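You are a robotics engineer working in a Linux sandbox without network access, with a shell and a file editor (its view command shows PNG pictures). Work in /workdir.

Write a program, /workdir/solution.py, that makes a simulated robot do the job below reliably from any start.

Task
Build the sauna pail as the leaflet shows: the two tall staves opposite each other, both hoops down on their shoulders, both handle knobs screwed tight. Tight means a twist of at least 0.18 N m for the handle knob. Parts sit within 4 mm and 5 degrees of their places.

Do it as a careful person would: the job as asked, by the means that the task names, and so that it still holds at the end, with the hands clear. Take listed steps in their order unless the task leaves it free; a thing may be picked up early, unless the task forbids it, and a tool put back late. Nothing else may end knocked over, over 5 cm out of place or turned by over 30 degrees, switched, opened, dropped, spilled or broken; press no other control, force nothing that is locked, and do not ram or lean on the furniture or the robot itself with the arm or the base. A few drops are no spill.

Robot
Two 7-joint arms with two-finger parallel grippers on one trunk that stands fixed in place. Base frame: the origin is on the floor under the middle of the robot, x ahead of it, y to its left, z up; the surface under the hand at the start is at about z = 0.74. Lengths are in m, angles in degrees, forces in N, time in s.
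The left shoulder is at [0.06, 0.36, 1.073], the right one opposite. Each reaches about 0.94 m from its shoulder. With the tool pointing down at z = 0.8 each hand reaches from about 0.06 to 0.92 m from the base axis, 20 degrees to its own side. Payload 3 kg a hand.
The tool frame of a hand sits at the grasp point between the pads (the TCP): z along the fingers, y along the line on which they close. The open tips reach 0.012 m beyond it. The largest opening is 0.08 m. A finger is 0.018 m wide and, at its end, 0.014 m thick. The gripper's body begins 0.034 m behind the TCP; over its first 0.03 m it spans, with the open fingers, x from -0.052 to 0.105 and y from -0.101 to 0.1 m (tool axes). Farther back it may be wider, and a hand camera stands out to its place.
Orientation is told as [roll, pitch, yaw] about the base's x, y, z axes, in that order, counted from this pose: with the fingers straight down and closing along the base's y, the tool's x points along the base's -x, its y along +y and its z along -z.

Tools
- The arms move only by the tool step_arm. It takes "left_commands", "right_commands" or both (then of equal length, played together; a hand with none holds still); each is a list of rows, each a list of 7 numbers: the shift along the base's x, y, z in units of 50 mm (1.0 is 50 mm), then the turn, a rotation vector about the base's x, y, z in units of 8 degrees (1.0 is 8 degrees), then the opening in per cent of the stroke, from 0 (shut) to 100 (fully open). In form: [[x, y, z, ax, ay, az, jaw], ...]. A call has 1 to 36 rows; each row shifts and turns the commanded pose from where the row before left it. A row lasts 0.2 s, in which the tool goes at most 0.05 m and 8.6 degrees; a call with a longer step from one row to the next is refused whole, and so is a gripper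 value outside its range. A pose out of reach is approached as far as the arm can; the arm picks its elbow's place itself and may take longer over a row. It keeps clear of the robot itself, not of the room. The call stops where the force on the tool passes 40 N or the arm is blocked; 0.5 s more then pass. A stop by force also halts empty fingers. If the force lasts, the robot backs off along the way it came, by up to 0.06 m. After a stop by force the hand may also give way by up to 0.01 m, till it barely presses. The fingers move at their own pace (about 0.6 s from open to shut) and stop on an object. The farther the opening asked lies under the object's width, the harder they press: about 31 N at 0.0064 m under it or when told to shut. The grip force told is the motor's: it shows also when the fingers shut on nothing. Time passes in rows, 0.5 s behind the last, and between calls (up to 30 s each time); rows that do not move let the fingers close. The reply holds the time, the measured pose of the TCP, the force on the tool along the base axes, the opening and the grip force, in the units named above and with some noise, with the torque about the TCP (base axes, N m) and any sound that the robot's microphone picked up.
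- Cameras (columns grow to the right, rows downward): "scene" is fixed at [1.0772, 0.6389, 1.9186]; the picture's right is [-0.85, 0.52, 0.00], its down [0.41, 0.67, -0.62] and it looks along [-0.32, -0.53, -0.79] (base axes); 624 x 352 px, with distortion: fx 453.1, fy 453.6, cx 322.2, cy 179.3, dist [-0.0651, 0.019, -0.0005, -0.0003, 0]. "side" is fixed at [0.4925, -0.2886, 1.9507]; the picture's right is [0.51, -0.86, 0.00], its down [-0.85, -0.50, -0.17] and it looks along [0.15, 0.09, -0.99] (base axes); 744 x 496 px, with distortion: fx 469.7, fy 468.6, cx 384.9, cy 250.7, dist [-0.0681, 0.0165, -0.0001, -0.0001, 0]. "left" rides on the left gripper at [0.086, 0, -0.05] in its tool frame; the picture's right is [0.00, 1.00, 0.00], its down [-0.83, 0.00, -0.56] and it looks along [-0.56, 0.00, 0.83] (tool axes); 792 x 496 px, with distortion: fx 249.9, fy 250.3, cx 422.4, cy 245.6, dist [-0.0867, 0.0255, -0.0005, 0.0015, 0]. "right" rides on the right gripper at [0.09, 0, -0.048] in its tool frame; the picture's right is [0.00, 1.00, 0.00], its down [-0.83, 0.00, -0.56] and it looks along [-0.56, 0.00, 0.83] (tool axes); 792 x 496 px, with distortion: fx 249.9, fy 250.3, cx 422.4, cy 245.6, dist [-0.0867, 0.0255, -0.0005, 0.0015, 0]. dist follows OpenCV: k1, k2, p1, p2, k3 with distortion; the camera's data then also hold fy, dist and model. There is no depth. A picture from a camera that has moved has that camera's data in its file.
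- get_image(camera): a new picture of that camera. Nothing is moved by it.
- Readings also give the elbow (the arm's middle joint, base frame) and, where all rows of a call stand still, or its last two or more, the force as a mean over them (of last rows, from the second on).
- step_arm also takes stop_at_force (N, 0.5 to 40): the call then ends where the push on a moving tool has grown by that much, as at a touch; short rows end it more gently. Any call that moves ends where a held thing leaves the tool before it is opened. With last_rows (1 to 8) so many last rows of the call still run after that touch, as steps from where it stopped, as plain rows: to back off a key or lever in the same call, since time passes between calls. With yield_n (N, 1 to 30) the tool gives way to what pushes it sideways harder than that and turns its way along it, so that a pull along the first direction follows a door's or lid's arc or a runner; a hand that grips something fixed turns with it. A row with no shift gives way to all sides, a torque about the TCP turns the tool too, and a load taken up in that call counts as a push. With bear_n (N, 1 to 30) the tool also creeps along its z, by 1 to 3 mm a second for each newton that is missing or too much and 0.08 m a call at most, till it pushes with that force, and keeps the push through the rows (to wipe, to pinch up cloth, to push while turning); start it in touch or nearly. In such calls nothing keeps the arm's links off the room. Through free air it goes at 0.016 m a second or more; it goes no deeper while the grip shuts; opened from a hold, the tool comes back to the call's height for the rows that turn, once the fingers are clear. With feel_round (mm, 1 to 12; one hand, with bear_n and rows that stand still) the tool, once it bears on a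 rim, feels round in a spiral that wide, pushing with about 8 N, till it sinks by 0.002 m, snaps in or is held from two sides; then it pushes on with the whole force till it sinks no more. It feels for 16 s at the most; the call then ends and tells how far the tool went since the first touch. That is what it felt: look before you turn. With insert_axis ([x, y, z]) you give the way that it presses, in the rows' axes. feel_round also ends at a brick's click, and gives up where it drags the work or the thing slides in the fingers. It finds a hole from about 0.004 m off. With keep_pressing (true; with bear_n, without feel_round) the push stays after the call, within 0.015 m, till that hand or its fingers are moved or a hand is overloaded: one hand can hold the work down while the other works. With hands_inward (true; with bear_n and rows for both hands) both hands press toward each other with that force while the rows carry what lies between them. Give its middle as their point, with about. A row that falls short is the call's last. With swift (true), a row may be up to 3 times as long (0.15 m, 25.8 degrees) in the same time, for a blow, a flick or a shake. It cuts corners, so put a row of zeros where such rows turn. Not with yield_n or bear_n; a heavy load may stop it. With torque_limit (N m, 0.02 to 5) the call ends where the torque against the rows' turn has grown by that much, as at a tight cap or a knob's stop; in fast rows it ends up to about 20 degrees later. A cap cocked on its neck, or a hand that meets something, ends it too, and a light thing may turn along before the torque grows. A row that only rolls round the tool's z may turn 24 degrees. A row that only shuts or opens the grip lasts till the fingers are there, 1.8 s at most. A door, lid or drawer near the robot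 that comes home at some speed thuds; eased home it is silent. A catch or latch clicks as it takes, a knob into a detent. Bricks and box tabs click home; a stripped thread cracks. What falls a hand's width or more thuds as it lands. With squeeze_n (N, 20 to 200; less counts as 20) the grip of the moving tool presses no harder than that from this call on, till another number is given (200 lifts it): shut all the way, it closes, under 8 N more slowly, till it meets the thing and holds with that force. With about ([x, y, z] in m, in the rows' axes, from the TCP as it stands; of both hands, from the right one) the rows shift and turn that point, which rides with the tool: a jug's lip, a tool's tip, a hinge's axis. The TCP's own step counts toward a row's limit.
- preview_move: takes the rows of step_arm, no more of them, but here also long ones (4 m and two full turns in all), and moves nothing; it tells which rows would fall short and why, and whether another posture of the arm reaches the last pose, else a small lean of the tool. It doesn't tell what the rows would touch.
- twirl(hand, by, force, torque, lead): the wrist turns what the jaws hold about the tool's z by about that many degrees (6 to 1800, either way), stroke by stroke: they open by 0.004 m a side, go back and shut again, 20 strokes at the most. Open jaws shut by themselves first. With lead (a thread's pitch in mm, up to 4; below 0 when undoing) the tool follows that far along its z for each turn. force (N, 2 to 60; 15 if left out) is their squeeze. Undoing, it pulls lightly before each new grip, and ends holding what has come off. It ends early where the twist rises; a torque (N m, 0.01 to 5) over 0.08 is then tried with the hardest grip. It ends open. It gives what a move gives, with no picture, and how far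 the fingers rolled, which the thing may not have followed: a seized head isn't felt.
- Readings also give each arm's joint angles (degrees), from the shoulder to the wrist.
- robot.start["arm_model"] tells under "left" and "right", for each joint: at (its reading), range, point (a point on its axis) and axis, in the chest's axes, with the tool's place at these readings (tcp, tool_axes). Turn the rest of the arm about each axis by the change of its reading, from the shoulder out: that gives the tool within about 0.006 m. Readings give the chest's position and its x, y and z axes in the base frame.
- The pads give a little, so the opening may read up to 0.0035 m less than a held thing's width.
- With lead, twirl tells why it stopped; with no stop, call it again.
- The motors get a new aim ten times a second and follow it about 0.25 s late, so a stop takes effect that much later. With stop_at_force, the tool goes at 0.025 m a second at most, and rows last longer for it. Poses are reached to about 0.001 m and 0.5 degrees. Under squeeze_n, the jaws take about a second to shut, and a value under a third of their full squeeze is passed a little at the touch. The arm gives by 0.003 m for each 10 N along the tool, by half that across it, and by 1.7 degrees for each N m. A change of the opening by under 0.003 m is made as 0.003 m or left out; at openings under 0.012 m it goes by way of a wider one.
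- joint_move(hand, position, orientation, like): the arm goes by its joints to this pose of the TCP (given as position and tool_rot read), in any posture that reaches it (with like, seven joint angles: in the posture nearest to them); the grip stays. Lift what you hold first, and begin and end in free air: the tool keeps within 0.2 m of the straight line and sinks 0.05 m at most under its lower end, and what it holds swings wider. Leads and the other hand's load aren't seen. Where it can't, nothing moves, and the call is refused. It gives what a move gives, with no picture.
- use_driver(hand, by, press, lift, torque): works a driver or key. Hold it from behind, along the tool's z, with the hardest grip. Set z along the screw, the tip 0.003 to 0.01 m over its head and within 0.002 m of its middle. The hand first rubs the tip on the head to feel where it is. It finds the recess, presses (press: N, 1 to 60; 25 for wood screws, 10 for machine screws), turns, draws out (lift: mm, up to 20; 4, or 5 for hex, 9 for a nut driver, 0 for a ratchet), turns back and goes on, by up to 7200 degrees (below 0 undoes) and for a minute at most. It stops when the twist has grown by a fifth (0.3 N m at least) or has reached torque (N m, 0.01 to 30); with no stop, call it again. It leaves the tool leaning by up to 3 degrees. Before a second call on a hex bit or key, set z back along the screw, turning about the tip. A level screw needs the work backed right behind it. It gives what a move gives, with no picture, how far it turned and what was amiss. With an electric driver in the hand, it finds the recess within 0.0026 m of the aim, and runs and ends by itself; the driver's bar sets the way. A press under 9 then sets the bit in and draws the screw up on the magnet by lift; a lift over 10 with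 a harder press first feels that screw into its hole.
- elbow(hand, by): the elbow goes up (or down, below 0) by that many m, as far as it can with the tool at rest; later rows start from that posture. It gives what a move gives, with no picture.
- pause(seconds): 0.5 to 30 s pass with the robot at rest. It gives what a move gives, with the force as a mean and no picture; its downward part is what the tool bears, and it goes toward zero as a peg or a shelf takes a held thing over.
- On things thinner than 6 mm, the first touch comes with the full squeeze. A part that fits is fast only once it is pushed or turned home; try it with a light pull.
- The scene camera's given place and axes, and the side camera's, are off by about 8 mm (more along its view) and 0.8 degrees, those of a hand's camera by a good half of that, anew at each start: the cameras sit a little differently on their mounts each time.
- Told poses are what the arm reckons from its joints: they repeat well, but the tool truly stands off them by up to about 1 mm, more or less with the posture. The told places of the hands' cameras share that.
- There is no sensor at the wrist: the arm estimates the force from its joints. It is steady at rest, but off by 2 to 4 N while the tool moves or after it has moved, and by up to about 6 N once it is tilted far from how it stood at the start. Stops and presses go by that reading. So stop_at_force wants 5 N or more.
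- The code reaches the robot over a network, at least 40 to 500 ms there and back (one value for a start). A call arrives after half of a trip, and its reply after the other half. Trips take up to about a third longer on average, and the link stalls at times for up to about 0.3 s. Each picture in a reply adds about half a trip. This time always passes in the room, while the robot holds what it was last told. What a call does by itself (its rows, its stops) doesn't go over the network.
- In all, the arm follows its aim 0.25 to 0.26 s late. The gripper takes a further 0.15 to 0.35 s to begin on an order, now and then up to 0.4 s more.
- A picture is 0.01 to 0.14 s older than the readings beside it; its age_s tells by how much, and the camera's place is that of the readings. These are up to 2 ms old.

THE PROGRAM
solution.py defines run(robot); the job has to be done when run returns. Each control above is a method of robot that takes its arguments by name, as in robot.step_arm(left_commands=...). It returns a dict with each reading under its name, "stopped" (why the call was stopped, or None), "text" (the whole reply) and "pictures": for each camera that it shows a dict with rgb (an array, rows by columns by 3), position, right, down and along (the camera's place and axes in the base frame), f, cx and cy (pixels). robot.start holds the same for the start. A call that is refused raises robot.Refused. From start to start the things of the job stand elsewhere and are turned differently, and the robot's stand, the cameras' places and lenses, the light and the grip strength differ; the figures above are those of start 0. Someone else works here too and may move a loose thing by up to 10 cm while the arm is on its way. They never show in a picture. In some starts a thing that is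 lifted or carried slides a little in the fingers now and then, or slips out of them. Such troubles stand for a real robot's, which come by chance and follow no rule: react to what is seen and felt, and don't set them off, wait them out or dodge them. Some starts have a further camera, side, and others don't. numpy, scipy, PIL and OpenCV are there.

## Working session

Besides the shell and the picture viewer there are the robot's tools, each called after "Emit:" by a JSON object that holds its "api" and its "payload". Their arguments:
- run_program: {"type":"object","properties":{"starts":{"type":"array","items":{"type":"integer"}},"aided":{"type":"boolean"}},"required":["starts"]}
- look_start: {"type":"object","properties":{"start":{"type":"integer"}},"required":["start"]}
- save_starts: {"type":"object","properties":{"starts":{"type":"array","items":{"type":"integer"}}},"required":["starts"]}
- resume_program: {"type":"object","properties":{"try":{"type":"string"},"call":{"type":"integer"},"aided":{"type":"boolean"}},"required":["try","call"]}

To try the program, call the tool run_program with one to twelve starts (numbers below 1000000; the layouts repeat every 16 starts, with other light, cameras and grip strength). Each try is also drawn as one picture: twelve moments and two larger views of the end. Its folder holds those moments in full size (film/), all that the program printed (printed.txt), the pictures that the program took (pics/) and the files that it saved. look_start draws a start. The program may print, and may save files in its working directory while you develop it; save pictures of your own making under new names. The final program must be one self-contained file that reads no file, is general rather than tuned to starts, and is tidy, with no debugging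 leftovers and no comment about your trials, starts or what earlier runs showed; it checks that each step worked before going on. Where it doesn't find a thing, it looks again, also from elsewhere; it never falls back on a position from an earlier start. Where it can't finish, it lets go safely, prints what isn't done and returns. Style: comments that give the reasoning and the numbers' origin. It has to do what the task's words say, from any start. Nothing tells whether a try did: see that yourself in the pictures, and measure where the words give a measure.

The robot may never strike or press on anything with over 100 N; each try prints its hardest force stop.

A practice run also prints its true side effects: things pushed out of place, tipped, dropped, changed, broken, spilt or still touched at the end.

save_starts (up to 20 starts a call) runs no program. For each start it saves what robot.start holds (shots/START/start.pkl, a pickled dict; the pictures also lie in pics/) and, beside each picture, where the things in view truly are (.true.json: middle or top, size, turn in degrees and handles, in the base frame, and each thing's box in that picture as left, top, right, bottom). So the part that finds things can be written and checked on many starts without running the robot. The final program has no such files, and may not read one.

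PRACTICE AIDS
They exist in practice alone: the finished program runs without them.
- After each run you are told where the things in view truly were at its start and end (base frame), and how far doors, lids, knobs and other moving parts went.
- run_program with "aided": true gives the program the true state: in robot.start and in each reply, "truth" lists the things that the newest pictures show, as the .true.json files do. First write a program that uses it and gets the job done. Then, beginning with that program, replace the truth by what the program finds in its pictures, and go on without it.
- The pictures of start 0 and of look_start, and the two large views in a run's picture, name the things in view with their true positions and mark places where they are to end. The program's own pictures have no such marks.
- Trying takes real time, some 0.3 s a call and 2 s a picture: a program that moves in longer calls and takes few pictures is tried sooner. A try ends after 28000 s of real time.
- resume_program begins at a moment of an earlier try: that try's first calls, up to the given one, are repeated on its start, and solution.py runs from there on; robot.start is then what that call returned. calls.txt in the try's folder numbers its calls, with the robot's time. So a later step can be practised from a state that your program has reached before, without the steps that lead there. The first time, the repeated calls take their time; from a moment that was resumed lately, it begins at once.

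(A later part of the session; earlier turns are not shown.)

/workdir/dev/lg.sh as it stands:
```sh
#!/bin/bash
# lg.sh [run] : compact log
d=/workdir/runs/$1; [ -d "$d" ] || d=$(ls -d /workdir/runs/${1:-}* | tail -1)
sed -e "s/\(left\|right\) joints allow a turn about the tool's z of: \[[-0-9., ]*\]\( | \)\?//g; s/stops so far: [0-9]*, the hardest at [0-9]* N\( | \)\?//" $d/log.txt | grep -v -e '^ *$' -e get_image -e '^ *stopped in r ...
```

```bash
cd /workdir && dev/lg.sh 035_start37 | awk '/^#5[5-9] /{p=1} p' | grep -v arrived | cut -c1-170 | head -32; echo ======31; dev/lg.sh 035_start31 | awk '/^#16[5-9] /{p=1} p' | cut -c1-230 | head -50
```

```text
#55 t=150.4 right rows=12 touch p=[0.6487, -0.2609, 0.9554] r=[-0.1, -30.5, 123.7] F=[0.8, -0.5, 0.4] w=0.0102 g=38.9 stop=row 12: TOUCH
 > follow tall stave ok 0.89 n=64 [1023 10] in hand [-0.2 1. -0.] [-0. -0.1 -0.1]
 > track pail ok 1.00 n=176 moved [0.1 0.2 -0.] [-0. -0. -0.] -> pail [715.4 -217.8 740.6] yaw 33.4 tilt 0.1
 > excess tall stave 0.3 of -3 [-0.6 -0.1 0.3] [-0.2 0.1 0.1]
#57 t=152.1 right rows=2 p=[0.6487, -0.2609, 0.9554] r=[-0.1, -30.5, 123.7] F=[1.0, -0.3, 0.3] w=0.0363 g=0.0
 > STATE 57 next_stave 
 > PICK right tall stave [665.6 257.3 767.7] yaw 174.0 tilt 0.2 [-90. -53. 0.] [-0. 0. 0.186]
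#58 t=158.2 right rows=22 p=[0.665, 0.2565, 1.0208] r=[-0.1, -53.1, 83.9] F=[1.8, -1.9, -0.3] w=0.0363 g=0.0
 > track rack ok 0.89 n=38 moved [0.4 -0.1 0.2] [0. -0.1 0.1] -> rack [618.6 129.2 740.5] yaw 174.1 tilt 0.1
#60 t=161.4 right rows=11 p=[0.6658, 0.2576, 0.954] r=[-0.1, -53.1, 83.9] F=[0.9, 0.3, 0.3] w=0.0363 g=0.0
#61 t=162.9 right rows=2 p=[0.6657, 0.2577, 0.9542] r=[0.1, -53.1, 84.2] F=[0.7, 0.4, -0.3] w=0.0102 g=39.0
#62 t=166.5 right rows=15 p=[0.666, 0.2575, 1.119] r=[-0.1, -53.1, 84.5] F=[0.5, -0.1, -4.4] w=0.0102 g=39.0
 > follow tall stave ok 0.77 n=24 [1793 0] in hand [0.2 1. -0.1] [-0.1 -0.5 0.1]
#64 t=172.5 right rows=23 p=[0.7869, -0.1707, 1.0143] r=[0.4, -53.6, -57.3] F=[0.5, -0.8, -0.8] w=0.0102 g=38.9
#65 t=174.8 elbow right rows=0 {'by': 0.13422795181877945} p=[0.7869, -0.1708, 1.0147] r=[0.5, -53.6, -57.3] F=[0.8, -1.1, -2.2] w=0.0102 g=38.6
 > follow tall stave ok 0.98 n=51 [1787 4] in hand [0. 1. -0.1] [-0.3 0.2 -0.]
 > track pail FAILED 0.98 n=14 moved [0. 0. 0.] [0. 0. 0.] -> pail [715.4 -217.8 740.6] yaw 33.4 tilt 0.1
 > search False 0.98 n=14 pail [715.4 -217.8 740.6] yaw 33.4 tilt 0.1
#67 t=180.8 right rows=13 p=[0.7132, -0.2182, 1.0397] r=[0.1, 0.1, 0.0] F=[0.0, 1.6, -1.3] w=0.0102 g=38.9
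 > search True 0.95 n=297 pail [715.6 -218.5 740.6] yaw 33.2 tilt 0.1
 > TROUBLE the pail is not where it was
 > STATE 68 put_back 
#69 t=188.5 right rows=21 p=[0.6636, 0.2572, 1.1192] r=[0.4, -52.6, 84.1] F=[0.6, -0.6, -2.0] w=0.0102 g=39.2
#70 t=189.7 elbow right rows=0 {'by': 0.015941593849264413} p=[0.6635, 0.2573, 1.1193] r=[0.3, -52.6, 84.0] F=[0.6, -0.1, -2.5] w=0.0102 g=39.3
 > follow tall stave ok 0.79 n=24 [1793 0] in hand [0.2 1. -0.2] [-0.1 -0.5 0.]
 > track rack FAILED 0.00 n=0 moved [0. 0. 0.] [0. 0. 0.] -> rack [618.6 129.2 740.5] yaw 174.1 tilt 0.1
 > search False 0.00 n=0 rack [618.6 129.2 740.5] yaw 174.1 tilt 0.1
#72 t=198.2 right rows=22 p=[0.6201, 0.1296, 1.0404] r=[0.0, -0.2, 0.4] F=[-1.3, -0.9, 0.3] w=0.0102 g=39.5
 > search True 0.97 n=405 rack [618.4 128.2 740.8] yaw 174.1 tilt 0.0
 > TROUBLE the rack is not where it was
 > STATE 73 put_back 
#74 t=207.6 right rows=22 p=[0.6641, 0.2557, 1.1195] r=[0.5, -53.7, 83.2] F=[0.7, -1.3, -2.9] w=0.0102 g=39.1
======31
#165 t=411.0 right rows=2 p=[0.6425, 0.1234, 0.8795] r=[-0.2, -0.3, 94.4] F=[0.6, 0.0, 0.3] w=0.012 g=43.1
#166 t=414.6 right rows=15 p=[0.6414, 0.1237, 1.0435] r=[0.1, -0.1, 94.9] F=[1.4, -0.1, -2.2] w=0.012 g=43.1
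 > follow short stave ok 0.95 n=44 [760 22] in hand [0.4 0.8 -0.8] [0.1 -0.4 -0.]
#168 t=419.1 right rows=18 p=[0.775, -0.2914, 1.0459] r=[0.0, 0.1, -150.0] F=[0.9, -0.5, -1.1] w=0.012 g=43.0
 > arrived [2. 0. -0.2] [-0.1 0.5 0.3] posture (-204, 2, (0.656), ([0.3 , -0.34, 1.29])) elbow [0.3 -0.38 1.29]
 > follow short stave ok 0.91 n=44 [670 34] SLID in hand [0.5 1. -13.5] [0.4 1.6 0.2]
 > track pail ok 0.92 n=232 moved [-0.5 0.6 -0.5] [-0. 0.1 -0.1] -> pail [727.9 -217.2 740.4] yaw 30.1 tilt 0.1
#170 t=427.9 right rows=35 touch p=[0.7735, -0.2905, 0.9184] r=[-0.4, 1.3, -150.0] F=[1.0, -0.9, 0.9] w=0.012 g=42.3
 > follow short stave ok 0.93 n=42 [463 43] in hand [0.2 0.7 -11.4] [0.3 1.5 0.7]
 > track pail ok 0.87 n=149 moved [0.3 -0.3 0.3] [0. 0. -0.] -> pail [728.3 -217.3 740.7] yaw 30.1 tilt 0.2
 > excess short stave 27.4 of 26 [6.5 0.2 27.4] [-0.1 0.1 0.5]
#172 t=431.1 right rows=12 touch p=[0.7698, -0.2852, 0.9003] r=[-0.4, 1.6, -150.4] F=[0.9, -0.2, -0.1] w=0.012 g=43.3 stop=row 11: TOUCH
#173 t=432.9 right rows=5 {'stop_at_force': 20} p=[0.77, -0.286, 0.9003] r=[-0.3, 1.5, -150.4] F=[0.2, 0.1, 0.5] w=0.012 g=43.0 stop=row 5: TOUCH
 > follow short stave ok 0.81 n=42 [153 29] in hand [0.4 1.1 -12.2] [0.3 1.7 0.5]
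 > track pail ok 0.88 n=132 moved [0.1 0.2 -0.] [0. 0. 0.] -> pail [728.2 -217.2 740.7] yaw 30.1 tilt 0.2
 > excess short stave 8.6 of -3 [0.5 -0.7 8.5] [-0.1 0. 0.1]
#175 t=436.1 right rows=7 p=[0.7696, -0.285, 0.9169] r=[-0.3, 1.6, -150.4] F=[-0.6, -0.4, -1.6] w=0.012 g=43.1
 > follow short stave ok 0.83 n=43 [254 37] in hand [0.3 0.8 -12.1] [0.3 1.4 0.5]
 > track pail ok 0.87 n=142 moved [0.1 -0.1 0.] [0. 0. -0.] -> pail [728.4 -217.2 740.7] yaw 30.1 tilt 0.2
#177 t=439.7 right rows=10 touch p=[0.7697, -0.2849, 0.9002] r=[-0.3, 1.1, -150.4] F=[0.8, 0.6, 1.3] w=0.012 g=43.3 stop=row 9: TOUCH
#178 t=441.3 right rows=5 {'stop_at_force': 20} p=[0.7708, -0.2863, 0.9003] r=[-0.3, 1.3, -150.8] F=[-3.3, 0.1, 19.4] w=0.012 g=42.9
 > follow short stave ok 0.78 n=44 [152 30] in hand [0.4 1.2 -12.3] [0.1 2. 0.5]
 > track pail ok 0.88 n=132 moved [0.2 0. 0.1] [0. -0. 0.] -> pail [728.5 -217.1 740.8] yaw 30.1 tilt 0.2
 > excess short stave 8.6 of -3 [0.4 -1.4 8.3] [-0.6 0.2 -0.3]
#180 t=444.8 right rows=7 p=[0.7699, -0.2871, 0.9061] r=[-0.1, 1.2, -150.8] F=[1.2, 0.9, -1.1] w=0.012 g=43.1
 > TROUBLE the right arm fell short
 > STATE 180 put_back 
#181 t=451.7 right rows=31 p=[0.6405, 0.1228, 1.0556] r=[-0.2, 1.7, 94.3] F=[0.7, 1.2, -0.7] w=0.012 g=42.8
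 > arrived [-0. -0.1 1.] [0.2 -0.3 -0.2] posture (-54, 1, (0.698), ([0.27, -0.18, 1.24])) elbow [0.29 -0.2 1.24]
 > follow short stave ok 0.87 n=44 [599 8] in hand [0.6 0.7 -12.4] [-0.3 2.1 0.3]
 > track rack ok 0.98 n=204 moved [0.1 -0.6 -0.4] [-0. 0. 0.] -> rack [610.9 94.9 741.] yaw -175.4 tilt 0.0
#183 t=459.1 right rows=32 touch p=[0.642, 0.1231, 0.9164] r=[0.4, 2.3, 94.3] F=[1.8, 0.5, 0.0] w=0.012 g=43.4
 > follow short stave ok 0.80 n=27 [310 1] in hand [0.7 0.8 -12.9] [-0. 2.1 0.2]
 > track rack ok 0.98 n=172 moved [-0.3 0.8 0.9] [0. 0. -0.] -> rack [611.3 94.2 741.8] yaw -175.4 tilt 0.0
 > excess short stave 23.8 of 26 [0.2 0.2 23.7] [0.1 -0.3 -0.1]
#185 t=461.9 right rows=10 touch p=[0.642, 0.1233, 0.899] r=[-0.1, 2.1, 94.3] F=[1.6, -0.3, 1.1] w=0.012 g=43.2 stop=row 10: TOUCH
#186 t=463.3 right rows=4 {'stop_at_force': 20} p=[0.6411, 0.1239, 0.8988] r=[-0.3, 2.2, 94.3] F=[1.8, -1.0, 14.6] w=0.012 g=43.3
 > follow short stave ok 0.73 n=25 [255 0] in hand [0.1 0.8 -13.2] [0.2 1.1 0.3]
 > track rack ok 0.97 n=168 moved [0. 0.1 0.3] [0. 0. -0.] -> rack [611.3 94.1 742.1] yaw -175.4 tilt 0.0
 > excess short stave 6.2 of -3 [0.7 2. 5.8] [1.1 0.1 -0.]
#188 t=466.1 right rows=8 p=[0.6405, 0.1228, 0.9101] r=[0.2, 2.3, 94.3] F=[0.8, 0.1, -1.9] w=0.012 g=42.9
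 > TROUBLE the right arm fell short
 > STATE 188 put_back 
#189 t=469.1 right rows=11 p=[0.64, 0.1223, 1.0581] r=[-0.2, 1.3, 94.3] F=[1.4, -0.3, -1.4] w=0.012 g=42.6
 > arrived [0.6 0.8 0.2] [0. 0.2 0.] posture (-54, 1, (0.697), ([0.27, -0.18, 1.25])) elbow [0.29 -0.2 1.25]
 > follow short stave ok 0.82 n=47 [586 9] in hand [0.5 0.7 -13.2] [-0.2 2.1 0.2]
 > track rack ok 0.98 n=203 moved [0.6 -0.6 -1.2] [-0. -0. 0.] -> rack [610.6 94.7 740.9] yaw -175.4 tilt 0.0
#191 t=476.4 right rows=32 touch p=[0.6421, 0.1228, 0.9169] r=[0.2, 1.6, 94.3] F=[1.1, 1.4, -0.9] w=0.012 g=43.1
 > follow short stave ok 0.72 n=28 [323 2] in hand [0.4 0.8 -13.] [-0. 2.1 0.3]
 > track rack ok 0.98 n=172 moved [-0.3 0.4 0.9] [0. -0. -0.] -> rack [610.9 94.2 741.7] yaw -175.4 tilt 0.1
```

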